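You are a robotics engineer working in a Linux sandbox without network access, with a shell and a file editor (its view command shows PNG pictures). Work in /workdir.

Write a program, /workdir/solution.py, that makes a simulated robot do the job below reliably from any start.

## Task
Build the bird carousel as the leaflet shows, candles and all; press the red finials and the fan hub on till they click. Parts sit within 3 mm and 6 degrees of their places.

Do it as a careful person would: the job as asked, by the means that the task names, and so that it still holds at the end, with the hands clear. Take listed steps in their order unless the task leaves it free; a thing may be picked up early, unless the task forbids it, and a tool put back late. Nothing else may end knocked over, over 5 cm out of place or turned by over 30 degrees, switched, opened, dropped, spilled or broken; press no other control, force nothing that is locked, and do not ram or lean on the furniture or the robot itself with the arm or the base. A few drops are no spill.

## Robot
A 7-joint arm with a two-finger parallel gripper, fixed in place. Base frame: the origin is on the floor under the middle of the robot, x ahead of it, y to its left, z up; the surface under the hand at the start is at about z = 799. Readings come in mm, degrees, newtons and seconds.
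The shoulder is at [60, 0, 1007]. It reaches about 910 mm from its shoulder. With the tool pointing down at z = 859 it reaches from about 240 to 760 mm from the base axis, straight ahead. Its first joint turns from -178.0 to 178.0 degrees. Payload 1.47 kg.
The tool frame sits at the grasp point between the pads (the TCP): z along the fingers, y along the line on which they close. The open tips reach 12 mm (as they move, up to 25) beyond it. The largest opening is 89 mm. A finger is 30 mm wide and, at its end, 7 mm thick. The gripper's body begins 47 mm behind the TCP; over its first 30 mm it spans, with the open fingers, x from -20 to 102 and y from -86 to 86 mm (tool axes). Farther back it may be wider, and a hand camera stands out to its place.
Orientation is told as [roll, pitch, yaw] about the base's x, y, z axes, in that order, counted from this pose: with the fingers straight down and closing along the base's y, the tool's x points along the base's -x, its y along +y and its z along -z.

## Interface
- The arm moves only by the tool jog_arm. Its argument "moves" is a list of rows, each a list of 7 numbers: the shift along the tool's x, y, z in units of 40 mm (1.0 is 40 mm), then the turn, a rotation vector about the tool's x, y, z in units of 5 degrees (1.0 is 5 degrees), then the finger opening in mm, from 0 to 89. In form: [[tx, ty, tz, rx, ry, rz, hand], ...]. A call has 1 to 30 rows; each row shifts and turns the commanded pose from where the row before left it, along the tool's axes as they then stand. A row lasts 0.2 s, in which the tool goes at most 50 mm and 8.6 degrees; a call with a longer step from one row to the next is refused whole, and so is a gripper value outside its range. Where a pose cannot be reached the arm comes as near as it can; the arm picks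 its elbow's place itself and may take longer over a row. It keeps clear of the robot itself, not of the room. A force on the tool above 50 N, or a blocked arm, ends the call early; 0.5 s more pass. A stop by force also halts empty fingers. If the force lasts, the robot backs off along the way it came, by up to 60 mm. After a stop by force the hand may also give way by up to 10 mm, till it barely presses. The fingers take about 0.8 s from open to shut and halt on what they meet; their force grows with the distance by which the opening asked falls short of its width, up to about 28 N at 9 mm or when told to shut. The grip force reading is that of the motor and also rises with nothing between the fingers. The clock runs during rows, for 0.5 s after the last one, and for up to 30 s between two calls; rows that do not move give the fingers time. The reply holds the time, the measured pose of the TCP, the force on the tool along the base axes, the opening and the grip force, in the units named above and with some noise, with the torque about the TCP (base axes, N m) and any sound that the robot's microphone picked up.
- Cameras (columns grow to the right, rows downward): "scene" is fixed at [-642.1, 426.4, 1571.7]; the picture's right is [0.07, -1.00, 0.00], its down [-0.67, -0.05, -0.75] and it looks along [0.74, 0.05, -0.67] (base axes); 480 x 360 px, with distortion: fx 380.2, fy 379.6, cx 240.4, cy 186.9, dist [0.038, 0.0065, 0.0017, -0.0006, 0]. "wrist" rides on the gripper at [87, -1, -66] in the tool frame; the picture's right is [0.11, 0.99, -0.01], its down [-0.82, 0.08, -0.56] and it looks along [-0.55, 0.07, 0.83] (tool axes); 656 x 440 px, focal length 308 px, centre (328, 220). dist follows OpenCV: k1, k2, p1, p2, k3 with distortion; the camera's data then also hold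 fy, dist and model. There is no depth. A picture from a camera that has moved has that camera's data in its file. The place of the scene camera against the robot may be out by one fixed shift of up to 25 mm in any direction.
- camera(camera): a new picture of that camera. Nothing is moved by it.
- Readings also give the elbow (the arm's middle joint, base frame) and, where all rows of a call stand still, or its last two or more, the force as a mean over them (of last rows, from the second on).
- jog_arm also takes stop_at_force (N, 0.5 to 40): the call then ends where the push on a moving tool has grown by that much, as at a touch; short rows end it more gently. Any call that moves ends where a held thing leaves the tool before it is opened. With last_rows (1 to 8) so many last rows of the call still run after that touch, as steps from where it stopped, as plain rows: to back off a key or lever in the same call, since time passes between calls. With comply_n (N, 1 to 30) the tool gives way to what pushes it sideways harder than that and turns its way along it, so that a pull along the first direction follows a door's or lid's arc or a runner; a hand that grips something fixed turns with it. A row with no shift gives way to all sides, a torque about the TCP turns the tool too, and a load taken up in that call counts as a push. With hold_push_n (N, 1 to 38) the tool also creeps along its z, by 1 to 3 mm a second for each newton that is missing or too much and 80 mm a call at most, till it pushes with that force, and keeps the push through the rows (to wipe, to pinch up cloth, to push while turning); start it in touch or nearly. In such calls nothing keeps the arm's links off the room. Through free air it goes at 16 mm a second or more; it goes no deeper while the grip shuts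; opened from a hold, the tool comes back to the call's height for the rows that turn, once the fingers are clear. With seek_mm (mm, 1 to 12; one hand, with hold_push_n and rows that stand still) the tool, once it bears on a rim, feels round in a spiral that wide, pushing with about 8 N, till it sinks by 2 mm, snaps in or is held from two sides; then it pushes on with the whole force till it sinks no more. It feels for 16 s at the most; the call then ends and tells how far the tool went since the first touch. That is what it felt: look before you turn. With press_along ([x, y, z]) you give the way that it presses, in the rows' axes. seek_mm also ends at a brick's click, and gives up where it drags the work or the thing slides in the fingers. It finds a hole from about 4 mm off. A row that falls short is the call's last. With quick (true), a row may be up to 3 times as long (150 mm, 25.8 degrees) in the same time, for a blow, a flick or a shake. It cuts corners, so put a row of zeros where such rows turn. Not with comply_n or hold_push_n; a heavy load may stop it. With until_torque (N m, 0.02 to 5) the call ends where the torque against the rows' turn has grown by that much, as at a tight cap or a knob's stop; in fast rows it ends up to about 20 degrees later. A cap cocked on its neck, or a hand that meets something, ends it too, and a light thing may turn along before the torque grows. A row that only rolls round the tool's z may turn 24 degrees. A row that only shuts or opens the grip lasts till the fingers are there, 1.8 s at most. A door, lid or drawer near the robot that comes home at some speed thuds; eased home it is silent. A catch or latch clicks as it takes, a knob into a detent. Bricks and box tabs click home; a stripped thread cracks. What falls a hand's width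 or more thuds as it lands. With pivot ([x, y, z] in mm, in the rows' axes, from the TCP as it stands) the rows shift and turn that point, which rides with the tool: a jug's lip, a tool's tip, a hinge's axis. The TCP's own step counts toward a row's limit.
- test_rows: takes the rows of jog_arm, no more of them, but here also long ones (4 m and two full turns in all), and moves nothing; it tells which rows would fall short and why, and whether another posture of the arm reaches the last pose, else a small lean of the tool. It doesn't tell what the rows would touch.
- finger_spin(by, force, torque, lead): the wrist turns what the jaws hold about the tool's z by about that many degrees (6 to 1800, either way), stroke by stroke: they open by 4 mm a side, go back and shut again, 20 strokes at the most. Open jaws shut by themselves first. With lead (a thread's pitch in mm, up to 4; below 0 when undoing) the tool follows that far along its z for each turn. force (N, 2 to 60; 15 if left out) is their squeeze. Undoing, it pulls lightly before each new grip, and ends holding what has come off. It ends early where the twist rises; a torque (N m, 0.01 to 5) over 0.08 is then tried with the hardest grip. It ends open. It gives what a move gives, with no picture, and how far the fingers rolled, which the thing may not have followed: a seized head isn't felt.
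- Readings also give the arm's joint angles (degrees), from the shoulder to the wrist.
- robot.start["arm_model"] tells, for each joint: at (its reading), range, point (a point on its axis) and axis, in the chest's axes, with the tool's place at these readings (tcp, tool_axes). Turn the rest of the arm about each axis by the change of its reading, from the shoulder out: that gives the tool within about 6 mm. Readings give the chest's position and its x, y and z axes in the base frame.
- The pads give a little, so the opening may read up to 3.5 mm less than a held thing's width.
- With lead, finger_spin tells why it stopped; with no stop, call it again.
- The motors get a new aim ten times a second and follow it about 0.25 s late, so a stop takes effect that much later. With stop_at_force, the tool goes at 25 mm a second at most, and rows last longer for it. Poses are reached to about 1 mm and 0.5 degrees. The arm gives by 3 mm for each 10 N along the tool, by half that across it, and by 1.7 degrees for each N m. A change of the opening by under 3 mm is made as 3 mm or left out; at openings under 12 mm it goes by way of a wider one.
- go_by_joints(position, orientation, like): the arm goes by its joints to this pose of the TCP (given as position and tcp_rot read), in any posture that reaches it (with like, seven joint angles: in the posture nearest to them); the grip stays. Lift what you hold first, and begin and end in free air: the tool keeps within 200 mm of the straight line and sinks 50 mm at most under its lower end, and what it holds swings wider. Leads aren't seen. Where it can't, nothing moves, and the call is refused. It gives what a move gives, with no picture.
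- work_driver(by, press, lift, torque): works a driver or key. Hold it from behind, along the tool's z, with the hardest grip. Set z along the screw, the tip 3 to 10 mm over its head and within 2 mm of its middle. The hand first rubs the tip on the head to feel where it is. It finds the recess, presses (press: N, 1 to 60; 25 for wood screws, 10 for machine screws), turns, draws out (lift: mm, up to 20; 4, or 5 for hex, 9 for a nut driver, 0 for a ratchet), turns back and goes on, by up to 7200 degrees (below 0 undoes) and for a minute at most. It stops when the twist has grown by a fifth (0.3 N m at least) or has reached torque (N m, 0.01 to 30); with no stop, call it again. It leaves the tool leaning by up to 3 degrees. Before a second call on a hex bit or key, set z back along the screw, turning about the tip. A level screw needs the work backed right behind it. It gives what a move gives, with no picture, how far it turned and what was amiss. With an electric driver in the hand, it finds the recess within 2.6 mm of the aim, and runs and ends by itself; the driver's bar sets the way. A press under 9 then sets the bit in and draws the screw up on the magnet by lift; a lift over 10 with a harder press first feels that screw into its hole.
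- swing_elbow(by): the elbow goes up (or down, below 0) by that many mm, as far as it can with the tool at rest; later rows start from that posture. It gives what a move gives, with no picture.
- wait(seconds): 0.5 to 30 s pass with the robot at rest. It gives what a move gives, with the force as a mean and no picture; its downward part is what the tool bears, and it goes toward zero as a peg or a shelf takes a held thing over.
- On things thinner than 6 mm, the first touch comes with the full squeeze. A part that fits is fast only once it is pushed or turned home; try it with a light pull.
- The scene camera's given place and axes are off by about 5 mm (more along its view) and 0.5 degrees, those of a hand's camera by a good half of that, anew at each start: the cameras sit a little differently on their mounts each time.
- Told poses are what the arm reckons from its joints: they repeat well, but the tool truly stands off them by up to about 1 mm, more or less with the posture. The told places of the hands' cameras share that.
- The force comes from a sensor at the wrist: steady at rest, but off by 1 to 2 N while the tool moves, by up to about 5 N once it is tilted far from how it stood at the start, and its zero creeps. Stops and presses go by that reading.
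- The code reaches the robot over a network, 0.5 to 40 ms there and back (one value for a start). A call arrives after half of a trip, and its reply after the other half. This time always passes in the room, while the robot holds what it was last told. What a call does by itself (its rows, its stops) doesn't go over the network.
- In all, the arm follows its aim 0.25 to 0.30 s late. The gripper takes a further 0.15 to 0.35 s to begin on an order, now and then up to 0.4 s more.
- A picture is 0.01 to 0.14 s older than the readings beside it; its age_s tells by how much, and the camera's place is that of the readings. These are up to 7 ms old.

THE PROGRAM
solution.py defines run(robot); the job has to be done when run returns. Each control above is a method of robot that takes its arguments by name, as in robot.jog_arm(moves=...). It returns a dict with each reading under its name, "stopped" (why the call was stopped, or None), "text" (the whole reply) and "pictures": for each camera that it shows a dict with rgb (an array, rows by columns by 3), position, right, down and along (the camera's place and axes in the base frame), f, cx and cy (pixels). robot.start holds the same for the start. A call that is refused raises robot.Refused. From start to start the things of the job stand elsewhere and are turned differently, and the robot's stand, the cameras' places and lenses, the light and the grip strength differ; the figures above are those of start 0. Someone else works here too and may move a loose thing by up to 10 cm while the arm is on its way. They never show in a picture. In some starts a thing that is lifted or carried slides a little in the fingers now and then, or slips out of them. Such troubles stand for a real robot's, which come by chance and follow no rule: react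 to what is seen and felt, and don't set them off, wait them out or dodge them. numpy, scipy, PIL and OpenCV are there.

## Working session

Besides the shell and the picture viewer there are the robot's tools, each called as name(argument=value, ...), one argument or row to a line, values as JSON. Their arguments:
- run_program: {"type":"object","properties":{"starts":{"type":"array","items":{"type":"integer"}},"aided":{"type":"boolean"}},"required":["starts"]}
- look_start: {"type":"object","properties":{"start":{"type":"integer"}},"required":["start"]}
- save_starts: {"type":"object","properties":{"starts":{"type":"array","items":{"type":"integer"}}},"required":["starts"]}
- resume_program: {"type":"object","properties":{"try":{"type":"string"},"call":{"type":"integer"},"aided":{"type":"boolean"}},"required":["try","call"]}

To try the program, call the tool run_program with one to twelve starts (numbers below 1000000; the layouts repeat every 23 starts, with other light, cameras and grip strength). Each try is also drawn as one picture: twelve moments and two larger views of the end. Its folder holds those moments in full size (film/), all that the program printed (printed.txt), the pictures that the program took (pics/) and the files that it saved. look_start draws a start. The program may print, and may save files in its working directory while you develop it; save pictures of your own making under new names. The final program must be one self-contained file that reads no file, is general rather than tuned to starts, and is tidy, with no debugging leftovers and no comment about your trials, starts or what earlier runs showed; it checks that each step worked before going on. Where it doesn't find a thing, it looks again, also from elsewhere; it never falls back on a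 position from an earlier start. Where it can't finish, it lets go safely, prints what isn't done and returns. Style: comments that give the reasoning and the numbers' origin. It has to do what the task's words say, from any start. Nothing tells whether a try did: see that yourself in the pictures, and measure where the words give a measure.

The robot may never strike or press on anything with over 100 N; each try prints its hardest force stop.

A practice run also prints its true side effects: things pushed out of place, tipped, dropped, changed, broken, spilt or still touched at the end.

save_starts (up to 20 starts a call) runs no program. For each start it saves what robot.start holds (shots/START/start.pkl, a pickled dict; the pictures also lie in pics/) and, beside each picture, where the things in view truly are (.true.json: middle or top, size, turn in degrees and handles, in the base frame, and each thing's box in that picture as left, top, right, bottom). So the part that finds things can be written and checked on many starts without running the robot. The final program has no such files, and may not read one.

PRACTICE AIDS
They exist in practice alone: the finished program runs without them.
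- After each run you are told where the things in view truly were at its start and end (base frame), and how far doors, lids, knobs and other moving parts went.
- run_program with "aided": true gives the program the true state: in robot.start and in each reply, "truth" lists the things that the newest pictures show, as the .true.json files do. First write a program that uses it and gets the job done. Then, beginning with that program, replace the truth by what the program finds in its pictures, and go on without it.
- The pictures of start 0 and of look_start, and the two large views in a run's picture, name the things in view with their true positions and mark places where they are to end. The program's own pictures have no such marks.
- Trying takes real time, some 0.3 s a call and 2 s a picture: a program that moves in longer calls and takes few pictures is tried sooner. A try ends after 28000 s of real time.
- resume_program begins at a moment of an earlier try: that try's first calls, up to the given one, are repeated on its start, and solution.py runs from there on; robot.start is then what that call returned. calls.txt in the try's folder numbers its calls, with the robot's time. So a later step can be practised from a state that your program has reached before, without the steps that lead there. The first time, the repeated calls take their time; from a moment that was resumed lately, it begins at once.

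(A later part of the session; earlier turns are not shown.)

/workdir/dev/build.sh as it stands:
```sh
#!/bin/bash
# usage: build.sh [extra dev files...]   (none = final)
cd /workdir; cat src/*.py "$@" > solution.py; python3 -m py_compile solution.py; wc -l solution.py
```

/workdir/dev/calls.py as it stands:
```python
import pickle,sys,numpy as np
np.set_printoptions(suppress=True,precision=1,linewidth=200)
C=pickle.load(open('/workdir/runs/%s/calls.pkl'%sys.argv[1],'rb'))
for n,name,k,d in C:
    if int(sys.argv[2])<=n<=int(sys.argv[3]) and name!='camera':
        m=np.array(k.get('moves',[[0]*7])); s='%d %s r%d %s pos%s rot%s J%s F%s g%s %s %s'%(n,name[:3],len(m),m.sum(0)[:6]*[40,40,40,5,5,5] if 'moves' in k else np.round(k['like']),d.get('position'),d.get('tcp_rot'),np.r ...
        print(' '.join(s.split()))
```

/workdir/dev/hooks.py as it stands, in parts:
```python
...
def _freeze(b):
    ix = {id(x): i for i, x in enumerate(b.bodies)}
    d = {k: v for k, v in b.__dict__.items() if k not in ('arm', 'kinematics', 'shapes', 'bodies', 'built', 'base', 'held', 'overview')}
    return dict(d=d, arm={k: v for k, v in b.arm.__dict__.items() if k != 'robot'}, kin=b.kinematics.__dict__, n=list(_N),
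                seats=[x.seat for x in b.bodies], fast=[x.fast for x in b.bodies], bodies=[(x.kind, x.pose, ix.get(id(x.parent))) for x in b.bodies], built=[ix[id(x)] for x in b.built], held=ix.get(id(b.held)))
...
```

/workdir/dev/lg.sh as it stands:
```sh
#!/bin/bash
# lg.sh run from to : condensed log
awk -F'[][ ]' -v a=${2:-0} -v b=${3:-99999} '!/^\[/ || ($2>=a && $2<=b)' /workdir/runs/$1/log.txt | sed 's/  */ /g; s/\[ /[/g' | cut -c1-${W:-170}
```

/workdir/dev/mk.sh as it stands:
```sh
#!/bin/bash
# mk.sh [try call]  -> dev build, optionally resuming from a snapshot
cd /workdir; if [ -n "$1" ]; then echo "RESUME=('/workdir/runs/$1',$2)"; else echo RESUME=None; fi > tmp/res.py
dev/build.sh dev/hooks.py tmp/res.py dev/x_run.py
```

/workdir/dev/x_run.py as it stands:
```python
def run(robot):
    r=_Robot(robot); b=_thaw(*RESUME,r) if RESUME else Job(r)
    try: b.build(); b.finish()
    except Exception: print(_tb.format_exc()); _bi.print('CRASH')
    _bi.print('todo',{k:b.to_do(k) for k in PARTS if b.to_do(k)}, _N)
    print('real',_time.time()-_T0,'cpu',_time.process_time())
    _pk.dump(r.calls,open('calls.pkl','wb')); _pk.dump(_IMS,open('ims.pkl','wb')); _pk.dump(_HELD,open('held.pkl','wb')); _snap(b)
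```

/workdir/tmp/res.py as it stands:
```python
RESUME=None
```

run_program(
  starts=[0,2,7,8,9,11],
  aided=true,
)

```text
start 0: the program crashed; ended at 125 s after 89 calls; force stops 0; side effects: none; picture: runs/023_start0/film.png
truly, at the start (base frame, mm): carousel turntable middle [662.0, 262.0, 869.0], turned 67.0 degrees; little blue bird middle [595.0, 49.0, 817.0], turned 48.0 degrees; little blue bird middle [497.0, -47.0, 817.0], turned -32.0 degrees; turned pillar middle [495.0, 187.0, 863.0], turned -178.0 degrees; turned pillar middle [525.0, 154.0, 863.0], turned -35.0 degrees; bridge bar middle [371.0, 41.0, 804.0], turned -43.0 degrees; fan vane middle [22.0, 454.0, 819.0], turned 138.0 degrees; fan vane middle [67.0, 504.0, 819.0], turned 138.0 degrees; fan vane middle [112.0, 554.0, 819.0], turned 138.0 degrees; fan vane middle [77.0, 362.0, 814.0], turned 0.0 degrees; fan vane middle [146.0, 434.0, 819.0], turned -42.0 degrees; fan vane middle [223.0, 432.0, 805.0], turned 61.0 degrees; little red candle middle [462.0, 158.0, 830.0], turned -119.0 degrees; little red candle middle [492.0, 124.0, 830.0], turned 21.0 degrees; little red candle middle [521.0, 91.0, 830.0], turned 58.0 degrees; little red candle middle [555.0, 120.0, 830.0], turned 87.0 degrees
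truly, at the end (base frame, mm): carousel turntable middle [257.0, 277.0, 887.0], turned 164.0 degrees; little blue bird middle [595.0, 49.0, 817.0], turned 48.0 degrees; little blue bird middle [497.0, -47.0, 817.0], turned -32.0 degrees; turned pillar middle [495.0, 187.0, 863.0], turned -178.0 degrees; turned pillar middle [525.0, 154.0, 863.0], turned -35.0 degrees; bridge bar middle [371.0, 41.0, 804.0], turned -43.0 degrees; fan vane middle [22.0, 454.0, 819.0], turned 138.0 degrees; fan vane middle [67.0, 504.0, 819.0], turned 138.0 degrees; fan vane middle [112.0, 554.0, 819.0], turned 138.0 degrees; fan vane middle [77.0, 362.0, 814.0], turned 0.0 degrees; fan vane middle [146.0, 434.0, 819.0], turned -42.0 degrees; fan vane middle [223.0, 432.0, 805.0], turned 61.0 degrees; little red candle middle [462.0, 158.0, 830.0], turned -119.0 degrees; little red candle middle [492.0, 124.0, 830.0], turned 21.0 degrees; little red candle middle [521.0, 91.0, 830.0], turned 58.0 degrees; little red candle middle [555.0, 120.0, 830.0], turned 87.0 degrees
CRASH
todo {'bird': 2, 'candle': 4, 'pillar': 2, 'bridge': 1, 'finial': 2, 'hub': 1, 'vane': 6} [89, 124.6]
Traceback (most recent call last):
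  File "solution.py", line 2131, in run
    _pk.dump(r.calls,open('calls.pkl','wb')); _pk.dump(_IMS,open('ims.pkl','wb')); _pk.dump(_HELD,open('held.pkl','wb')); _snap(b)
                                                                                                                          ~~~~~^^^
  File "solution.py", line 2104, in _snap
    print('SNAP'); _pk.dump(_freeze(b), open('snap%d.pkl' % _N[0], 'wb'))
                   ~~~~~~~~^^^^^^^^^^^^^^^^^^^^^^^^^^^^^^^^^^^^^^^^^^^^^^
_pickle.PicklingError: Can't pickle <class '<run_path>.Visit'>: import of module '<run_path>' failed

start 2: the program crashed; ended at 103 s after 72 calls; force stops 0; side effects: none; picture: runs/023_start2/film.png
truly, at the start (base frame, mm): carousel turntable middle [433.0, 293.0, 878.0], turned 84.0 degrees; little blue bird middle [535.0, -19.0, 819.0], turned 148.0 degrees; little blue bird middle [708.0, 286.0, 819.0], turned 33.0 degrees; turned pillar middle [512.0, 259.0, 866.0], turned -30.0 degrees; turned pillar middle [548.0, 230.0, 866.0], turned 67.0 degrees; bridge bar middle [362.0, 197.0, 805.0], turned -76.0 degrees; fan vane middle [24.0, 579.0, 810.0], turned -137.0 degrees; fan vane middle [129.0, 599.0, 820.0], turned 107.0 degrees; fan vane middle [196.0, 619.0, 820.0], turned 107.0 degrees; fan vane middle [93.0, 473.0, 820.0], turned -73.0 degrees; fan vane middle [160.0, 493.0, 820.0], turned -73.0 degrees; fan vane middle [227.0, 513.0, 820.0], turned -73.0 degrees; little red candle middle [482.0, 223.0, 832.0], turned -173.0 degrees; little red candle middle [518.0, 194.0, 832.0], turned -99.0 degrees; little red candle middle [555.0, 165.0, 832.0], turned 167.0 degrees; little red candle middle [584.0, 201.0, 832.0], turned 60.0 degrees
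truly, at the end (base frame, mm): carousel turntable middle [433.0, 292.0, 878.0], turned 82.0 degrees; little blue bird middle [535.0, -19.0, 819.0], turned 148.0 degrees; turned pillar middle [512.0, 259.0, 866.0], turned -30.0 degrees; turned pillar middle [548.0, 230.0, 866.0], turned 67.0 degrees; bridge bar middle [362.0, 197.0, 805.0], turned -76.0 degrees; fan vane middle [24.0, 579.0, 810.0], turned -137.0 degrees; fan vane middle [129.0, 599.0, 820.0], turned 107.0 degrees; fan vane middle [196.0, 619.0, 820.0], turned 107.0 degrees; fan vane middle [93.0, 473.0, 820.0], turned -73.0 degrees; fan vane middle [160.0, 493.0, 820.0], turned -73.0 degrees; fan vane middle [227.0, 513.0, 820.0], turned -73.0 degrees; little red candle middle [482.0, 223.0, 832.0], turned -173.0 degrees; little red candle middle [518.0, 194.0, 832.0], turned -99.0 degrees; little red candle middle [555.0, 165.0, 832.0], turned 167.0 degrees; little red candle middle [584.0, 201.0, 832.0], turned 60.0 degrees; red finial middle [491.0, 104.0, 809.0], turned 153.0 degrees
CRASH
todo {'turntable': 1, 'bird': 2, 'candle': 4, 'pillar': 2, 'bridge': 1, 'finial': 2, 'hub': 1, 'vane': 6} [72, 102.6]
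Traceback (most recent call last):
  File "solution.py", line 2131, in run
    _pk.dump(r.calls,open('calls.pkl','wb')); _pk.dump(_IMS,open('ims.pkl','wb')); _pk.dump(_HELD,open('held.pkl','wb')); _snap(b)
                                                                                                                          ~~~~~^^^
  File "solution.py", line 2104, in _snap
    print('SNAP'); _pk.dump(_freeze(b), open('snap%d.pkl' % _N[0], 'wb'))
                   ~~~~~~~~^^^^^^^^^^^^^^^^^^^^^^^^^^^^^^^^^^^^^^^^^^^^^^
_pickle.PicklingError: Can't pickle <class '<run_path>.Visit'>: import of module '<run_path>' failed

start 7: the program crashed; ended at 114 s after 79 calls; force stops 0; side effects: none; picture: runs/023_start7/film.png
truly, at the start (base frame, mm): carousel turntable middle [424.0, 158.0, 873.0], turned -133.0 degrees; little blue bird middle [615.0, 214.0, 825.0], turned 180.0 degrees; little blue bird middle [721.0, 77.0, 825.0], turned -140.0 degrees; turned pillar middle [541.0, 168.0, 871.0], turned 95.0 degrees; turned pillar middle [572.0, 135.0, 871.0], turned 38.0 degrees; bridge bar middle [451.0, 47.0, 812.0], turned 124.0 degrees; fan vane middle [90.0, 318.0, 813.0], turned 119.0 degrees; fan vane middle [174.0, 526.0, 827.0], turned 130.0 degrees; fan vane middle [140.0, 358.0, 827.0], turned -50.0 degrees; fan vane middle [191.0, 402.0, 827.0], turned -50.0 degrees; fan vane middle [273.0, 460.0, 813.0], turned 53.0 degrees; little red candle middle [509.0, 137.0, 838.0], turned -130.0 degrees; little red candle middle [539.0, 104.0, 838.0], turned 58.0 degrees; little red candle middle [570.0, 72.0, 838.0], turned 33.0 degrees; little red candle middle [602.0, 102.0, 838.0], turned -164.0 degrees; red finial middle [687.0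, 179.0, 816.0], turned -45.0 degrees
truly, at the end (base frame, mm): carousel turntable middle [361.0, 292.0, 896.0], turned 105.0 degrees; little blue bird middle [615.0, 214.0, 825.0], turned 180.0 degrees; little blue bird middle [721.0, 77.0, 825.0], turned -140.0 degrees; turned pillar middle [541.0, 168.0, 871.0], turned 95.0 degrees; turned pillar middle [572.0, 135.0, 871.0], turned 38.0 degrees; bridge bar middle [451.0, 47.0, 812.0], turned 124.0 degrees; fan vane middle [90.0, 318.0, 813.0], turned 119.0 degrees; fan vane middle [123.0, 483.0, 827.0], turned 130.0 degrees; fan vane middle [174.0, 526.0, 827.0], turned 130.0 degrees; fan vane middle [140.0, 358.0, 827.0], turned -50.0 degrees; fan vane middle [191.0, 402.0, 827.0], turned -50.0 degrees; fan vane middle [273.0, 460.0, 813.0], turned 53.0 degrees; little red candle middle [509.0, 137.0, 838.0], turned -130.0 degrees; little red candle middle [539.0, 104.0, 838.0], turned 58.0 degrees; little red candle middle [570.0, 72.0, 838.0], turned 33.0 degrees; little red candle middle [602.0, 102.0, 838.0], turned -164.0 degrees
CRASH
todo {'bird': 2, 'candle': 4, 'pillar': 2, 'bridge': 1, 'finial': 2, 'hub': 1, 'vane': 6} [79, 114.0]
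Traceback (most recent call last):
  File "solution.py", line 2131, in run
    _pk.dump(r.calls,open('calls.pkl','wb')); _pk.dump(_IMS,open('ims.pkl','wb')); _pk.dump(_HELD,open('held.pkl','wb')); _snap(b)
                                                                                                                          ~~~~~^^^
  File "solution.py", line 2104, in _snap
    print('SNAP'); _pk.dump(_freeze(b), open('snap%d.pkl' % _N[0], 'wb'))
                   ~~~~~~~~^^^^^^^^^^^^^^^^^^^^^^^^^^^^^^^^^^^^^^^^^^^^^^
_pickle.PicklingError: Can't pickle <class '<run_path>.Visit'>: import of module '<run_path>' failed

start 8: the program crashed; ended at 129 s after 89 calls; force stops 0; side effects: none; picture: runs/023_start8/film.png
truly, at the start (base frame, mm): carousel turntable middle [494.0, 278.0, 889.0], turned 86.0 degrees; little blue bird middle [714.0, 113.0, 828.0], turned -156.0 degrees; little blue bird middle [349.0, 477.0, 828.0], turned -144.0 degrees; turned pillar middle [569.0, 233.0, 877.0], turned -30.0 degrees; turned pillar middle [601.0, 198.0, 877.0], turned 140.0 degrees; bridge bar middle [318.0, 158.0, 815.0], turned -56.0 degrees; fan vane middle [1.0, 521.0, 818.0], turned -84.0 degrees; fan vane middle [88.0, 585.0, 830.0], turned 132.0 degrees; fan vane middle [141.0, 632.0, 830.0], turned 132.0 degrees; fan vane middle [85.0, 421.0, 815.0], turned -46.0 degrees; fan vane middle [233.0, 510.0, 815.0], turned -176.0 degrees; fan vane middle [138.0, 326.0, 815.0], turned 113.0 degrees; little red candle middle [534.0, 200.0, 842.0], turned 69.0 degrees; little red candle middle [567.0, 166.0, 842.0], turned -100.0 degrees; little red candle middle [599.0, 131.0, 842.0], turned 92.0 degrees; little red candle middle [634.0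, 163.0, 842.0], turned 97.0 degrees
truly, at the end (base frame, mm): carousel turntable middle [274.0, 358.0, 902.0], turned -36.0 degrees; little blue bird middle [714.0, 113.0, 828.0], turned -156.0 degrees; little blue bird middle [349.0, 477.0, 828.0], turned -144.0 degrees; turned pillar middle [569.0, 233.0, 877.0], turned -30.0 degrees; turned pillar middle [601.0, 198.0, 877.0], turned 140.0 degrees; bridge bar middle [318.0, 158.0, 815.0], turned -56.0 degrees; fan vane middle [1.0, 521.0, 818.0], turned -84.0 degrees; fan vane middle [88.0, 585.0, 830.0], turned 132.0 degrees; fan vane middle [141.0, 632.0, 830.0], turned 132.0 degrees; fan vane middle [85.0, 421.0, 815.0], turned -46.0 degrees; fan vane middle [233.0, 510.0, 815.0], turned -176.0 degrees; fan vane middle [138.0, 326.0, 815.0], turned 113.0 degrees; little red candle middle [534.0, 200.0, 842.0], turned 69.0 degrees; little red candle middle [567.0, 166.0, 842.0], turned -100.0 degrees; little red candle middle [599.0, 131.0, 842.0], turned 92.0 degrees; little red candle middle [634.0, 163.0, 842.0], turned 97.0 degrees
CRASH
todo {'bird': 2, 'candle': 4, 'pillar': 2, 'bridge': 1, 'finial': 2, 'hub': 1, 'vane': 6} [89, 129.0]
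Traceback (most recent call last):
  File "solution.py", line 2131, in run
    _pk.dump(r.calls,open('calls.pkl','wb')); _pk.dump(_IMS,open('ims.pkl','wb')); _pk.dump(_HELD,open('held.pkl','wb')); _snap(b)
                                                                                                                          ~~~~~^^^
  File "solution.py", line 2104, in _snap
    print('SNAP'); _pk.dump(_freeze(b), open('snap%d.pkl' % _N[0], 'wb'))
                   ~~~~~~~~^^^^^^^^^^^^^^^^^^^^^^^^^^^^^^^^^^^^^^^^^^^^^^
_pickle.PicklingError: Can't pickle <class '<run_path>.Visit'>: import of module '<run_path>' failed

start 9: the program crashed; ended at 122 s after 85 calls; force stops 0; side effects: none; picture: runs/023_start9/film.png
truly, at the start (base frame, mm): carousel turntable middle [745.0, 125.0, 881.0], turned -122.0 degrees; little blue bird middle [646.0, 349.0, 826.0], turned -143.0 degrees; little blue bird middle [522.0, 29.0, 826.0], turned 70.0 degrees; turned pillar middle [567.0, 260.0, 874.0], turned -97.0 degrees; turned pillar middle [594.0, 220.0, 874.0], turned 5.0 degrees; bridge bar middle [482.0, 166.0, 812.0], turned -64.0 degrees; fan vane middle [117.0, 526.0, 827.0], turned 140.0 degrees; fan vane middle [273.0, 266.0, 813.0], turned -66.0 degrees; fan vane middle [213.0, 687.0, 818.0], turned -170.0 degrees; fan vane middle [301.0, 575.0, 828.0], turned 103.0 degrees; fan vane middle [249.0, 509.0, 827.0], turned -40.0 degrees; fan vane middle [118.0, 443.0, 813.0], turned 107.0 degrees; little red candle middle [528.0, 233.0, 839.0], turned 34.0 degrees; little red candle middle [554.0, 194.0, 839.0], turned 51.0 degrees; little red candle middle [581.0, 154.0, 839.0], turned 135.0 degrees; little red candle middle [620.0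, 181.0, 839.0], turned -127.0 degrees
truly, at the end (base frame, mm): carousel turntable middle [372.0, 414.0, 900.0], turned -99.0 degrees; little blue bird middle [646.0, 349.0, 826.0], turned -143.0 degrees; little blue bird middle [522.0, 29.0, 826.0], turned 70.0 degrees; turned pillar middle [567.0, 260.0, 874.0], turned -97.0 degrees; turned pillar middle [594.0, 220.0, 874.0], turned 5.0 degrees; bridge bar middle [482.0, 166.0, 812.0], turned -64.0 degrees; fan vane middle [117.0, 526.0, 827.0], turned 140.0 degrees; fan vane middle [273.0, 266.0, 813.0], turned -66.0 degrees; fan vane middle [213.0, 687.0, 818.0], turned -170.0 degrees; fan vane middle [301.0, 575.0, 828.0], turned 103.0 degrees; fan vane middle [249.0, 509.0, 827.0], turned -40.0 degrees; fan vane middle [118.0, 443.0, 813.0], turned 107.0 degrees; little red candle middle [528.0, 233.0, 839.0], turned 34.0 degrees; little red candle middle [554.0, 194.0, 839.0], turned 51.0 degrees; little red candle middle [581.0, 154.0, 839.0], turned 135.0 degrees; little red candle middle [620.0, 181.0, 839.0], turned -127.0 degrees
CRASH
todo {'bird': 2, 'candle': 4, 'pillar': 2, 'bridge': 1, 'finial': 2, 'hub': 1, 'vane': 6} [85, 121.8]
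Traceback (most recent call last):
  File "solution.py", line 2131, in run
    _pk.dump(r.calls,open('calls.pkl','wb')); _pk.dump(_IMS,open('ims.pkl','wb')); _pk.dump(_HELD,open('held.pkl','wb')); _snap(b)
                                                                                                                          ~~~~~^^^
  File "solution.py", line 2104, in _snap
    print('SNAP'); _pk.dump(_freeze(b), open('snap%d.pkl' % _N[0], 'wb'))
                   ~~~~~~~~^^^^^^^^^^^^^^^^^^^^^^^^^^^^^^^^^^^^^^^^^^^^^^
_pickle.PicklingError: Can't pickle <class '<run_path>.Visit'>: import of module '<run_path>' failed

start 11: the program crashed; ended at 130 s after 90 calls; force stops 0; side effects: none; picture: runs/023_start11/film.png
truly, at the start (base frame, mm): carousel turntable middle [572.0, 349.0, 868.0], turned 53.0 degrees; little blue bird middle [677.0, 405.0, 811.0], turned -173.0 degrees; little blue bird middle [564.0, 90.0, 811.0], turned -110.0 degrees; turned pillar middle [637.0, 296.0, 857.0], turned 69.0 degrees; turned pillar middle [663.0, 259.0, 857.0], turned 123.0 degrees; bridge bar middle [425.0, 197.0, 797.0], turned 125.0 degrees; fan vane middle [56.0, 519.0, 798.0], turned 101.0 degrees; fan vane middle [133.0, 586.0, 812.0], turned 146.0 degrees; fan vane middle [473.0, 472.0, 798.0], turned -40.0 degrees; fan vane middle [184.0, 470.0, 812.0], turned -34.0 degrees; fan vane middle [222.0, 526.0, 812.0], turned -34.0 degrees; fan vane middle [167.0, 646.0, 807.0], turned -111.0 degrees; little red candle middle [600.0, 270.0, 823.0], turned -77.0 degrees; little red candle middle [626.0, 233.0, 823.0], turned -37.0 degrees; little red candle middle [652.0, 195.0, 823.0], turned -76.0 degrees; little red candle middle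 [689.0, 221.0, 823.0], turned -81.0 degrees
truly, at the end (base frame, mm): carousel turntable middle [335.0, 367.0, 882.0], turned 164.0 degrees; little blue bird middle [677.0, 405.0, 811.0], turned -173.0 degrees; little blue bird middle [564.0, 90.0, 811.0], turned -110.0 degrees; turned pillar middle [637.0, 296.0, 857.0], turned 69.0 degrees; turned pillar middle [663.0, 259.0, 857.0], turned 123.0 degrees; bridge bar middle [425.0, 197.0, 797.0], turned 125.0 degrees; fan vane middle [56.0, 519.0, 798.0], turned 101.0 degrees; fan vane middle [133.0, 586.0, 812.0], turned 146.0 degrees; fan vane middle [473.0, 472.0, 798.0], turned -40.0 degrees; fan vane middle [184.0, 470.0, 812.0], turned -34.0 degrees; fan vane middle [222.0, 526.0, 812.0], turned -34.0 degrees; fan vane middle [167.0, 646.0, 807.0], turned -111.0 degrees; little red candle middle [600.0, 270.0, 823.0], turned -77.0 degrees; little red candle middle [626.0, 233.0, 823.0], turned -37.0 degrees; little red candle middle [652.0, 195.0, 823.0], turned -76.0 degrees; little red candle middle [689.0, 221.0, 823.0], turned -81.0 degrees
CRASH
todo {'bird': 2, 'candle': 4, 'pillar': 2, 'bridge': 1, 'finial': 2, 'hub': 1, 'vane': 6} [90, 130.1]
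Traceback (most recent call last):
  File "solution.py", line 2131, in run
    _pk.dump(r.calls,open('calls.pkl','wb')); _pk.dump(_IMS,open('ims.pkl','wb')); _pk.dump(_HELD,open('held.pkl','wb')); _snap(b)
                                                                                                                          ~~~~~^^^
  File "solution.py", line 2104, in _snap
    print('SNAP'); _pk.dump(_freeze(b), open('snap%d.pkl' % _N[0], 'wb'))
                   ~~~~~~~~^^^^^^^^^^^^^^^^^^^^^^^^^^^^^^^^^^^^^^^^^^^^^^
_pickle.PicklingError: Can't pickle <class '<run_path>.Visit'>: import of module '<run_path>' failed
```

```bash
cd /workdir && sed -i "s/'base', 'held', 'overview')/'base', 'held', 'overview', 'taken_at')/" dev/hooks.py && dev/mk.sh && dev/lg.sh 023_start2 50 80 | head -40
```

```text
2131 solution.py
[62 68s] calibrate 10 [334.85 407.24 799.82] z[0. 0. 1.] yaw -1.0 scale 0.9690 [-1.1 2.5 1.79] [-0.06 -0.12 0.02] match 0.61
[62 68s] search turntable r600 2.1s ['0.73 [433. 294. 877.] t0']
[62 68s] search bird r600 0.6s ['0.75 [536. -18. 819.] t0', '0.68 [709. 287. 818.] t0']
[62 68s] search candle r600 1.1s ['0.58 [555. 166. 832.] t0', '0.57 [584. 202. 832.] t0', '0.55 [519. 195. 832.] t1', '0.52 [483. 224. 832.] t0']
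[62 68s] search pillar r120 0.8s ['0.74 [548. 231. 866.] t0', '0.70 [512. 260. 866.] t0']
[62 68s] search bridge r600 1.1s ['0.81 [362. 198. 806.] t1']
[62 68s] search finial r600 1.1s ['0.70 [656. 146. 809.] t90', '0.61 [493. 105. 809.] t90']
[62 68s] search hub r600 0.8s ['0.76 [635. 245. 808.] t0']
[62 68s] search vane r600 8.7s ['0.86 [160. 494. 821.] t0', '0.82 [93. 474. 821.] t0', '0.81 [227. 514. 821.] t0', '0.78 [128. 599. 821.] t2', '0.77 [23. 579. 811.] t130'
[62 68s] SNAP
[62 68s] PLAN 0.2s seat grasp [0. 0. 160.76] z[0. 0. -1.] yaw 180.0 w 5.7 costs 0.0 0.0 -0.0 lean 0 0 open 18 [38. 1. 0. 116. 0. 63. -21.] [56. 4. 0. 111. 0. 66. -123.]
[69 96s] refit turntable m 0.73 d [0. -0.08 0.02] r [-0.15 0.07 -1.13] -> [433.14 293.84 804.15] z[-0. -0. 1.] yaw -2.3
[69 96s] confirm turntable m 0.74 d [0.06 -0.02 -0.08] r [-0.04 0.04 0. ] -> [433.15 293.77 804.08] z[-0. 0. 1.] yaw -2.3
[71 101s] took turntable gap 5.7 width 5.7 off [0.02 0.58 0.02]
[72 103s] TEXT jog_arm stopped in row 6: the held thing left the tool; the commanded pose is now the measured one
[72 103s] TROUBLE stopped in row 6: the held thing left the tool; the commanded pose is now the measured one
[72 103s] Looking again: stopped in row 6: the held thing left the tool; the commanded pose is now the measured one.
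[72 103s] SNAP
[72 103s] Traceback (most recent call last):
 File "solution.py", line 2127, in run
 try: b.build(); b.finish()
 ~~~~~~~^^
 File "solution.py", line 2000, in build
 self.advance(left[0])
 ~~~~~~~~~~~~^^^^^^^^^
 File "solution.py", line 2108, in _adv2
 if b.base is not None: _snap(b)
 ~~~~~^^^
 File "solution.py", line 2104, in _snap
 print('SNAP'); _pk.dump(_freeze(b), open('snap%d.pkl' % _N[0], 'wb'))
 ~~~~~~~~^^^^^^^^^^^^^^^^^^^^^^^^^^^^^^^^^^^^^^^^^^^^^^
_pickle.PicklingError: Can't pickle <class '<run_path>.Visit'>: import of module '<run_path>' failed

[72 103s] real 138.53176522254944 cpu 30.154117861
[72 103s] SNAP
```

run_program(
  starts=[0,2,7,8,9,11],
  aided=true,
)

```text
start 0: the program ran to its end; ended at 978 s after 664 calls; force stops 0; side effects: none; picture: runs/024_start0/film.png
truly, at the start (base frame, mm): carousel turntable middle [662.0, 262.0, 869.0], turned 67.0 degrees; little blue bird middle [595.0, 49.0, 817.0], turned 48.0 degrees; little blue bird middle [497.0, -47.0, 817.0], turned -32.0 degrees; turned pillar middle [495.0, 187.0, 863.0], turned -178.0 degrees; turned pillar middle [525.0, 154.0, 863.0], turned -35.0 degrees; bridge bar middle [371.0, 41.0, 804.0], turned -43.0 degrees; fan vane middle [22.0, 454.0, 819.0], turned 138.0 degrees; fan vane middle [67.0, 504.0, 819.0], turned 138.0 degrees; fan vane middle [112.0, 554.0, 819.0], turned 138.0 degrees; fan vane middle [77.0, 362.0, 814.0], turned 0.0 degrees; fan vane middle [146.0, 434.0, 819.0], turned -42.0 degrees; fan vane middle [223.0, 432.0, 805.0], turned 61.0 degrees; little red candle middle [462.0, 158.0, 830.0], turned -119.0 degrees; little red candle middle [492.0, 124.0, 830.0], turned 21.0 degrees; little red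 candle middle [521.0, 91.0, 830.0], turned 58.0 degrees; little red candle middle [555.0, 120.0, 830.0], turned 87.0 degrees
truly, at the end (base frame, mm): carousel turntable middle [257.0, 277.0, 887.0], turned 158.0 degrees; little blue bird middle [247.0, 251.0, 857.0], turned -25.0 degrees; little blue bird middle [267.0, 302.0, 857.0], turned 158.0 degrees; turned pillar middle [200.0, 295.0, 876.0], turned -147.0 degrees; turned pillar middle [314.0, 259.0, 876.0], turned -87.0 degrees; bridge bar middle [257.0, 277.0, 922.0], turned 162.0 degrees; fan vane middle [211.0, 296.0, 964.0], turned 158.0 degrees; fan vane middle [218.0, 247.0, 964.0], turned -142.0 degrees; fan vane middle [303.0, 259.0, 964.0], turned -22.0 degrees; fan vane middle [264.0, 228.0, 964.0], turned -82.0 degrees; fan vane middle [296.0, 308.0, 964.0], turned 38.0 degrees; fan vane middle [250.0, 326.0, 964.0], turned 98.0 degrees; little red candle middle [309.0, 310.0, 843.0], turned 28.0 degrees; little red candle middle [234.0, 334.0, 843.0], turned -72.0 degrees; little red candle middle [280.0, 220.0, 843.0], turned 76.0 degrees; little red candle middle [205.0, 244.0, 843.0], turned -9.0 degrees
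todo {} [664, 978.4]

start 2: the program ran to its end; ended at 2191 s after 1356 calls; force stops 0; side effects: none; picture: runs/024_start2/film.png
truly, at the start (base frame, mm): carousel turntable middle [433.0, 293.0, 878.0], turned 84.0 degrees; little blue bird middle [535.0, -19.0, 819.0], turned 148.0 degrees; little blue bird middle [708.0, 286.0, 819.0], turned 33.0 degrees; turned pillar middle [512.0, 259.0, 866.0], turned -30.0 degrees; turned pillar middle [548.0, 230.0, 866.0], turned 67.0 degrees; bridge bar middle [362.0, 197.0, 805.0], turned -76.0 degrees; fan vane middle [24.0, 579.0, 810.0], turned -137.0 degrees; fan vane middle [129.0, 599.0, 820.0], turned 107.0 degrees; fan vane middle [196.0, 619.0, 820.0], turned 107.0 degrees; fan vane middle [93.0, 473.0, 820.0], turned -73.0 degrees; fan vane middle [160.0, 493.0, 820.0], turned -73.0 degrees; fan vane middle [227.0, 513.0, 820.0], turned -73.0 degrees; little red candle middle [482.0, 223.0, 832.0], turned -173.0 degrees; little red candle middle [518.0, 194.0, 832.0], turned -99.0 degrees; little red candle middle [555.0, 165.0, 832.0], turned 167.0 degrees; little red candle middle [584.0, 201.0, 832.0], turned 60.0 degrees
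truly, at the end (base frame, mm): carousel turntable middle [335.0, 406.0, 891.0], turned -9.0 degrees; little blue bird middle [339.0, 434.0, 860.0], turned 174.0 degrees; little blue bird middle [331.0, 379.0, 860.0], turned -8.0 degrees; turned pillar middle [273.0, 408.0, 880.0], turned 40.0 degrees; bridge bar middle [334.0, 407.0, 927.0], turned 179.0 degrees; fan vane middle [535.0, 14.0, 811.0], turned -100.0 degrees; fan vane middle [129.0, 598.0, 820.0], turned 107.0 degrees; fan vane middle [195.0, 618.0, 820.0], turned 107.0 degrees; fan vane middle [94.0, 473.0, 820.0], turned -73.0 degrees; fan vane middle [160.0, 493.0, 820.0], turned -73.0 degrees; fan vane middle [227.0, 513.0, 820.0], turned -73.0 degrees; little red candle middle [293.0, 358.0, 846.0], turned 166.0 degrees; little red candle middle [377.0, 455.0, 845.0], turned 66.0 degrees; little red candle middle [295.0, 456.0, 845.0], turned 39.0 degrees; little red candle middle [375.0, 357.0, 846.0], turned 72.0 degrees; red finial middle [397.0, 405.0, 944.0], turned -29.0 degrees
todo {'vane': 6} [1356, 2190.5]

start 7: the program ran to its end; ended at 1572 s after 999 calls; force stops 0; side effects: none; picture: runs/024_start7/film.png
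truly, at the start (base frame, mm): carousel turntable middle [424.0, 158.0, 873.0], turned -133.0 degrees; little blue bird middle [615.0, 214.0, 825.0], turned 180.0 degrees; little blue bird middle [721.0, 77.0, 825.0], turned -140.0 degrees; turned pillar middle [541.0, 168.0, 871.0], turned 95.0 degrees; turned pillar middle [572.0, 135.0, 871.0], turned 38.0 degrees; bridge bar middle [451.0, 47.0, 812.0], turned 124.0 degrees; fan vane middle [90.0, 318.0, 813.0], turned 119.0 degrees; fan vane middle [174.0, 526.0, 827.0], turned 130.0 degrees; fan vane middle [140.0, 358.0, 827.0], turned -50.0 degrees; fan vane middle [191.0, 402.0, 827.0], turned -50.0 degrees; fan vane middle [273.0, 460.0, 813.0], turned 53.0 degrees; little red candle middle [509.0, 137.0, 838.0], turned -130.0 degrees; little red candle middle [539.0, 104.0, 838.0], turned 58.0 degrees; little red candle middle [570.0, 72.0, 838.0], turned 33.0 degrees; little red candle middle [602.0, 102.0, 838.0], turned -164.0 degrees; red finial middle [687.0, 179.0, 816.0], turned -45.0 degrees
truly, at the end (base frame, mm): bridge bar middle [370.0, 286.0, 936.0], turned 103.0 degrees; fan vane middle [123.0, 483.0, 827.0], turned 130.0 degrees; fan vane middle [174.0, 526.0, 827.0], turned 130.0 degrees; fan vane middle [140.0, 358.0, 827.0], turned -50.0 degrees; fan vane middle [191.0, 402.0, 827.0], turned -50.0 degrees; fan vane middle [273.0, 460.0, 813.0], turned 53.0 degrees; red finial middle [641.0, -79.0, 818.0], turned -112.0 degrees; red finial middle [360.0, 343.0, 956.0], turned -169.0 degrees; fan hub middle [341.0, 132.0, 816.0], turned -150.0 degrees
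todo {'finial': 1, 'hub': 1, 'vane': 6} [999, 1571.6]

start 8: the program ran to its end; ended at 1842 s after 1311 calls; force stops 0; side effects: none; picture: runs/024_start8/film.png
truly, at the start (base frame, mm): carousel turntable middle [494.0, 278.0, 889.0], turned 86.0 degrees; little blue bird middle [714.0, 113.0, 828.0], turned -156.0 degrees; little blue bird middle [349.0, 477.0, 828.0], turned -144.0 degrees; turned pillar middle [569.0, 233.0, 877.0], turned -30.0 degrees; turned pillar middle [601.0, 198.0, 877.0], turned 140.0 degrees; bridge bar middle [318.0, 158.0, 815.0], turned -56.0 degrees; fan vane middle [1.0, 521.0, 818.0], turned -84.0 degrees; fan vane middle [88.0, 585.0, 830.0], turned 132.0 degrees; fan vane middle [141.0, 632.0, 830.0], turned 132.0 degrees; fan vane middle [85.0, 421.0, 815.0], turned -46.0 degrees; fan vane middle [233.0, 510.0, 815.0], turned -176.0 degrees; fan vane middle [138.0, 326.0, 815.0], turned 113.0 degrees; little red candle middle [534.0, 200.0, 842.0], turned 69.0 degrees; little red candle middle [567.0, 166.0, 842.0], turned -100.0 degrees; little red candle middle [599.0, 131.0, 842.0], turned 92.0 degrees; little red candle middle [634.0, 163.0, 842.0], turned 97.0 degrees
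truly, at the end (base frame, mm): carousel turntable middle [273.0, 359.0, 902.0], turned 147.0 degrees; little blue bird middle [289.0, 383.0, 871.0], turned 145.0 degrees; little blue bird middle [258.0, 335.0, 871.0], turned -34.0 degrees; turned pillar middle [222.0, 394.0, 891.0], turned -102.0 degrees; turned pillar middle [325.0, 322.0, 891.0], turned -70.0 degrees; bridge bar middle [274.0, 359.0, 939.0], turned -35.0 degrees; fan vane middle [321.0, 381.0, 983.0], turned 26.0 degrees; fan vane middle [226.0, 336.0, 983.0], turned -154.0 degrees; fan vane middle [317.0, 329.0, 983.0], turned -34.0 degrees; fan vane middle [85.0, 421.0, 815.0], turned -46.0 degrees; fan vane middle [230.0, 389.0, 983.0], turned 146.0 degrees; fan vane middle [269.0, 307.0, 983.0], turned -94.0 degrees; little red candle middle [279.0, 294.0, 856.0], turned -32.0 degrees; little red candle middle [268.0, 423.0, 856.0], turned -38.0 degrees; little red candle middle [211.0, 341.0, 856.0], turned -38.0 degrees; red finial middle [222.0, 394.0, 956.0], turned 161.0 degrees
todo {'vane': 1} [1311, 1842.3]

start 9: the program ran to its end; ended at 1296 s after 1088 calls; force stops 0; side effects: carousel bird1 on the floor; picture: runs/024_start9/film.png
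truly, at the start (base frame, mm): carousel turntable middle [745.0, 125.0, 881.0], turned -122.0 degrees; little blue bird middle [646.0, 349.0, 826.0], turned -143.0 degrees; little blue bird middle [522.0, 29.0, 826.0], turned 70.0 degrees; turned pillar middle [567.0, 260.0, 874.0], turned -97.0 degrees; turned pillar middle [594.0, 220.0, 874.0], turned 5.0 degrees; bridge bar middle [482.0, 166.0, 812.0], turned -64.0 degrees; fan vane middle [117.0, 526.0, 827.0], turned 140.0 degrees; fan vane middle [273.0, 266.0, 813.0], turned -66.0 degrees; fan vane middle [213.0, 687.0, 818.0], turned -170.0 degrees; fan vane middle [301.0, 575.0, 828.0], turned 103.0 degrees; fan vane middle [249.0, 509.0, 827.0], turned -40.0 degrees; fan vane middle [118.0, 443.0, 813.0], turned 107.0 degrees; little red candle middle [528.0, 233.0, 839.0], turned 34.0 degrees; little red candle middle [554.0, 194.0, 839.0], turned 51.0 degrees; little red candle middle [581.0, 154.0, 839.0], turned 135.0 degrees; little red candle middle [620.0, 181.0, 839.0], turned -127.0 degrees
truly, at the end (base frame, mm): carousel turntable middle [372.0, 414.0, 900.0], turned -103.0 degrees; little blue bird middle [400.0, 408.0, 868.0], turned 78.0 degrees; turned pillar middle [567.0, 260.0, 874.0], turned -97.0 degrees; turned pillar middle [594.0, 220.0, 874.0], turned 5.0 degrees; bridge bar middle [482.0, 166.0, 812.0], turned -64.0 degrees; fan vane middle [117.0, 526.0, 827.0], turned 140.0 degrees; fan vane middle [273.0, 266.0, 813.0], turned -66.0 degrees; fan vane middle [213.0, 687.0, 818.0], turned -170.0 degrees; fan vane middle [301.0, 575.0, 828.0], turned 103.0 degrees; fan vane middle [249.0, 509.0, 827.0], turned -40.0 degrees; fan vane middle [118.0, 443.0, 813.0], turned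 107.0 degrees; little red candle middle [528.0, 233.0, 839.0], turned 34.0 degrees; little red candle middle [554.0, 194.0, 839.0], turned 51.0 degrees; little red candle middle [581.0, 154.0, 839.0], turned 135.0 degrees; little red candle middle [620.0, 181.0, 839.0], turned -127.0 degrees; red finial middle [559.0, -23.0, 816.0], turned -145.0 degrees
todo {'bird': 1, 'candle': 4, 'pillar': 2, 'bridge': 1, 'finial': 2, 'hub': 1, 'vane': 6} [1088, 1295.6]

start 11: the program ran to its end; ended at 1063 s after 749 calls; force stops 0; side effects: none; picture: runs/024_start11/film.png
truly, at the start (base frame, mm): carousel turntable middle [572.0, 349.0, 868.0], turned 53.0 degrees; little blue bird middle [677.0, 405.0, 811.0], turned -173.0 degrees; little blue bird middle [564.0, 90.0, 811.0], turned -110.0 degrees; turned pillar middle [637.0, 296.0, 857.0], turned 69.0 degrees; turned pillar middle [663.0, 259.0, 857.0], turned 123.0 degrees; bridge bar middle [425.0, 197.0, 797.0], turned 125.0 degrees; fan vane middle [56.0, 519.0, 798.0], turned 101.0 degrees; fan vane middle [133.0, 586.0, 812.0], turned 146.0 degrees; fan vane middle [473.0, 472.0, 798.0], turned -40.0 degrees; fan vane middle [184.0, 470.0, 812.0], turned -34.0 degrees; fan vane middle [222.0, 526.0, 812.0], turned -34.0 degrees; fan vane middle [167.0, 646.0, 807.0], turned -111.0 degrees; little red candle middle [600.0, 270.0, 823.0], turned -77.0 degrees; little red candle middle [626.0, 233.0, 823.0], turned -37.0 degrees; little red candle middle [652.0, 195.0, 823.0], turned -76.0 degrees; little red candle middle [689.0, 221.0, 823.0], turned -81.0 degrees
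truly, at the end (base frame, mm): carousel turntable middle [335.0, 367.0, 882.0], turned 161.0 degrees; little blue bird middle [327.0, 341.0, 851.0], turned -20.0 degrees; little blue bird middle [344.0, 393.0, 851.0], turned 159.0 degrees; turned pillar middle [277.0, 382.0, 870.0], turned 2.0 degrees; turned pillar middle [394.0, 351.0, 870.0], turned -146.0 degrees; bridge bar middle [335.0, 366.0, 916.0], turned -15.0 degrees; fan vane middle [326.0, 416.0, 959.0], turned 101.0 degrees; fan vane middle [345.0, 318.0, 959.0], turned -79.0 degrees; fan vane middle [297.0, 334.0, 959.0], turned -139.0 degrees; fan vane middle [288.0, 384.0, 959.0], turned 161.0 degrees; fan vane middle [373.0, 400.0, 959.0], turned 41.0 degrees; fan vane middle [383.0, 351.0, 959.0], turned -19.0 degrees; little red candle middle [309.0, 423.0, 837.0], turned -136.0 degrees; little red candle middle [386.0, 402.0, 837.0], turned 114.0 degrees; little red candle middle [362.0, 310.0, 837.0], turned 1.0 degrees; little red candle middle [284.0, 331.0, 837.0], turned -174.0 degrees
todo {} [749, 1063.0]
```

```bash
cd /workdir; for s in 0 11 9; do echo == $s; W=150 dev/lg.sh 024_start$s | grep -E 'TROUBLE|REFUSED|Traceback|SLID|INSPECT|heard' | head -24; done
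```

```text
== 0
[147 218s] held bird m 0.63 gap 15.6 foot [0.28 1.76 -0.78] r [-7.13 0.64 -3.76] SLID
[380 566s] TEXT jog_arm heard: snap
[381 567s] TEXT jog_arm heard: pop
[410 613s] TEXT jog_arm heard: snap
[442 654s] TEXT jog_arm heard: snap
[470 694s] held vane m 0.53 gap 9.2 foot [-0.41 5.84 -2.01] r [-18.97 0.13 0.11] SLID
[477 706s] held vane m 0.61 gap 9.2 foot [0.61 -0.06 1. ] r [0.27 2.08 0.03] SLID
[598 884s] held vane m 0.63 gap 9.6 foot [0.45 -0.67 -2.39] r [1.78 2.63 -0.3 ] SLID
[663 970s] INSPECT []
== 11
[350 528s] REFUSED go_by_joints it found no way there; nothing moved
[415 606s] TEXT jog_arm heard: snap
[474 680s] TEXT jog_arm heard: snap
[503 717s] TEXT jog_arm heard: snap
[533 758s] held vane m 0.39 gap 9.7 foot [-2.4 9.8 3.05] r [-31.15 -3.3 -9.33] SLID
[565 794s] REFUSED go_by_joints it found no way there; nothing moved
[568 802s] REFUSED go_by_joints it found no way there; nothing moved
[569 802s] REFUSED go_by_joints it found no way there; nothing moved
[572 804s] REFUSED go_by_joints it found no way there; nothing moved
[574 806s] REFUSED go_by_joints it found no way there; nothing moved
[575 806s] REFUSED go_by_joints it found no way there; nothing moved
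[577 809s] REFUSED go_by_joints it found no way there; nothing moved
[748 1056s] INSPECT []
== 9
[95 168s] held bird m 0.66 gap 16.1 foot [-0.94 -2.81 -0.26] r [8.12 -1.91 8.46] SLID
[165 276s] TEXT jog_arm heard: thud, thud, thud, thud | stopped in row 5: the held thing left the tool; the commanded pose is now the measured one
[165 276s] TROUBLE stopped in row 5: the held thing left the tool; the commanded pose is now the measured one
[166 277s] TEXT jog_arm heard: thud
[217 338s] REFUSED go_by_joints it found no way there; nothing moved
[244 364s] TROUBLE a bird was not found
[317 447s] TROUBLE a bird was not found
[397 537s] TROUBLE a bird was not found
[462 611s] REFUSED go_by_joints it found no way there; nothing moved
[465 612s] REFUSED go_by_joints it found no way there; nothing moved
[480 626s] TROUBLE a bird was not found
[554 705s] TROUBLE a bird was not found
[631 787s] TROUBLE a bird was not found
[704 867s] TROUBLE a bird was not found
[777 950s] TROUBLE a bird was not found
[826 1011s] REFUSED go_by_joints it found no way there; nothing moved
[829 1013s] REFUSED go_by_joints it found no way there; nothing moved
[832 1015s] REFUSED go_by_joints it found no way there; nothing moved
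[863 1041s] TROUBLE a bird was not found
[938 1124s] TROUBLE a bird was not found
[1012 1207s] TROUBLE a bird was not found
[1087 1293s] TROUBLE a bird was not found
```

```bash
cd /workdir && W=150 dev/lg.sh 024_start0 372 384 | grep -v refit; python3 dev/calls.py 024_start0 376 384; W=150 dev/lg.sh 024_start0 405 413 | grep -v refit;  python3 dev/calls.py 024_start0 407 412
```

```text
[372 559s] lower finial 0 [0. 0.] before [0.6 0.51 11.96] after [0.48 0.51 1.23] entry 8.4 False
[373 560s] push [0.3 0.4 -0.2] [1.1 -1.2 11.8] 0
[374 561s] push [-0.5 0.7 -1. ] [1. -1.2 16.6] 0
[375 562s] push [-0.4 0. -3.1] [0.8 -1. 15.8] 0
[376 562s] push [0.8 -0.3 -5.3] [0.4 -0.8 15.1] 0
[377 563s] push [-0.2 0.2 -6.9] [0.8 -0.9 16.4] 0
[378 564s] push [-0.2 -0.1 -8.7] [0.8 -0.7 18.2] 0
[379 565s] push [-0.1 -0.1 -8.9] [0.6 -1. 22.9] 0
[380 566s] TEXT jog_arm heard: snap
[380 566s] push [0. 0.4 -9.2] [0.7 -2.4 29. ] 1
[381 567s] TEXT jog_arm heard: pop
[381 567s] short -6.909146961451256 True
[384 571s] seated finial [0.9 -0.32 0.53] [-0. 0.04 -0. ]
[384 571s] SNAP
[384 571s] PLAN 6.5s seat grasp [18.14 0. 21.32] z[-1. 0. -0.] yaw 180.0 w 17.3 costs 1.4 1.3 4.8 lean 0 90 open 18 [-6. -3. 0. 147. 0. 36. -83.] [76.
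376 jog r1 [-2. 0.3 -0.3 -0.2 0. 0.2] pos[326.4, 245.5, 944.9] rot[-166.6, 89.4, 145.4] J[ 4. 22. 2. 125. 58. 108. -153.] F[0.4, -0.8, 15.1] g17.2
377 jog r1 [-2. -0.4 0.8 0.2 0.1 -0.1] pos[325.4, 246.0, 943.3] rot[-170.8, 89.2, 141.3] J[ 4. 23. 2. 125. 58. 108. -153.] F[0.8, -0.9, 16.4] g17.2
378 jog r1 [-2. 0. -0.3 0.1 -0.1 -0.1] pos[325.4, 245.7, 941.5] rot[-174.2, 89.1, 137.9] J[ 4. 23. 2. 125. 58. 108. -153.] F[0.8, -0.7, 18.2] g17.2
379 jog r1 [-2. 0.2 -0.1 0.1 -0.2 -0.1] pos[325.5, 245.7, 941.3] rot[173.4, 89.3, 125.7] J[ 4. 23. 2. 125. 58. 108. -153.] F[0.6, -1.0, 22.9] g17.2
380 jog r1 [-2. 0.1 0. -0.1 0. 0.1] pos[325.6, 246.2, 941.0] rot[-174.2, 88.9, 138.2] J[ 4. 23. 2. 125. 58. 109. -153.] F[0.7, -2.4, 29.0] g17.2 snap
381 jog r4 [ 9.6 0.6 1. 0.1 0.9 -0.4] pos[325.5, 246.1, 942.0] rot[-175.6, 89.1, 136.9] J[ 4. 23. 2. 125. 58. 109. -153.] F[0.8, -0.7, 3.3] g17.2 pop
382 jog r3 [ 0. 0. 0. 0. -0. 0.] pos[325.4, 246.1, 941.4] rot[-176.1, 89.1, 136.4] J[ 4. 23. 2. 125. 58. 109. -153.] F[0.9, -1.0, 2.6] g26.0
383 jog r8 [ 0. 0. -65. 0. -0. 0.] pos[369.3, 197.7, 940.7] rot[-175.7, 89.1, 136.8] J[ 1. 29. -2. 115. 53. 115. -153.] F[0.8, -0.7, 0.1] g26.0
[406 606s] held finial m 0.74 gap 17.6 foot [-0.04 0.07 0.04] r [-0. 0.09 -0.04] 
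[406 606s] confirm bridge m 0.86 d [-0.02 0.04 0.02] r [-0.03 0.05 -0.03] -> [256.68 276.93 916.7 ] z[0. -0. 1.] yaw -18.3
[406 606s] confirm bridge m 0.86 d [-0.03 0.04 0.02] r [-0.03 0.04 -0.02] -> [256.69 276.95 916.73] z[0.01 -0. 1. ] yaw -18.4
[408 611s] lower finial 0 [0. 0.] before [0.1 -0.04 11.72] after [0.33 -0.46 1.04] entry 8.4 False
[409 612s] push [0.1 -0.2 -0.2] [-0.5 -0.3 11.5] 1
[410 613s] TEXT jog_arm heard: snap
[410 613s] push [0. 0.5 -1.4] [-0.5 -0.8 13.7] 2
[411 614s] short -0.17759254823124593 True
407 jog r5 [-31.7 -0.3 0. -0.1 -0.1 -0.1] pos[201.3, 313.7, 959.8] rot[-59.6, 90.0, 27.2] J[ 82. 48. -7. 78. -17. 143. 161.] F[-0.3, -0.6, -0.4] g17.6
408 jog r11 [-13.1 -0. 0.1 -0. 0. 0. ] pos[201.5, 313.3, 949.1] rot[-129.8, 89.9, -43.0] J[ 82. 49. -7. 78. -16. 142. 162.] F[-0.1, -0.6, 5.4] g17.6
409 jog r1 [-2. -0. 0. -0. 0. 0.] pos[201.6, 313.1, 948.9] rot[179.7, 89.8, -93.6] J[ 82. 49. -7. 78. -16. 142. 162.] F[-0.5, -0.3, 11.5] g17.6
410 jog r1 [-2. 0.1 -0.2 0.1 -0.1 0.1] pos[201.5, 313.8, 947.7] rot[145.5, 89.7, -127.9] J[ 81. 49. -7. 77. -16. 142. 161.] F[-0.5, -0.8, 13.7] g17.6 snap
411 jog r2 [ 5.2 -0.3 0.5 0. 0.5 0.2] pos[201.5, 313.5, 947.8] rot[141.3, 89.6, -132.1] J[ 81. 49. -7. 78. -16. 142. 161.] F[-0.2, -0.4, 0.4] g17.6
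412 jog r3 [ 0. -0. 0. -0. 0. 0.] pos[201.5, 313.5, 947.8] rot[140.9, 89.7, -132.5] J[ 81. 49. -7. 78. -16. 142. 161.] F[-0.1, -0.6, -0.5] g25.6
```

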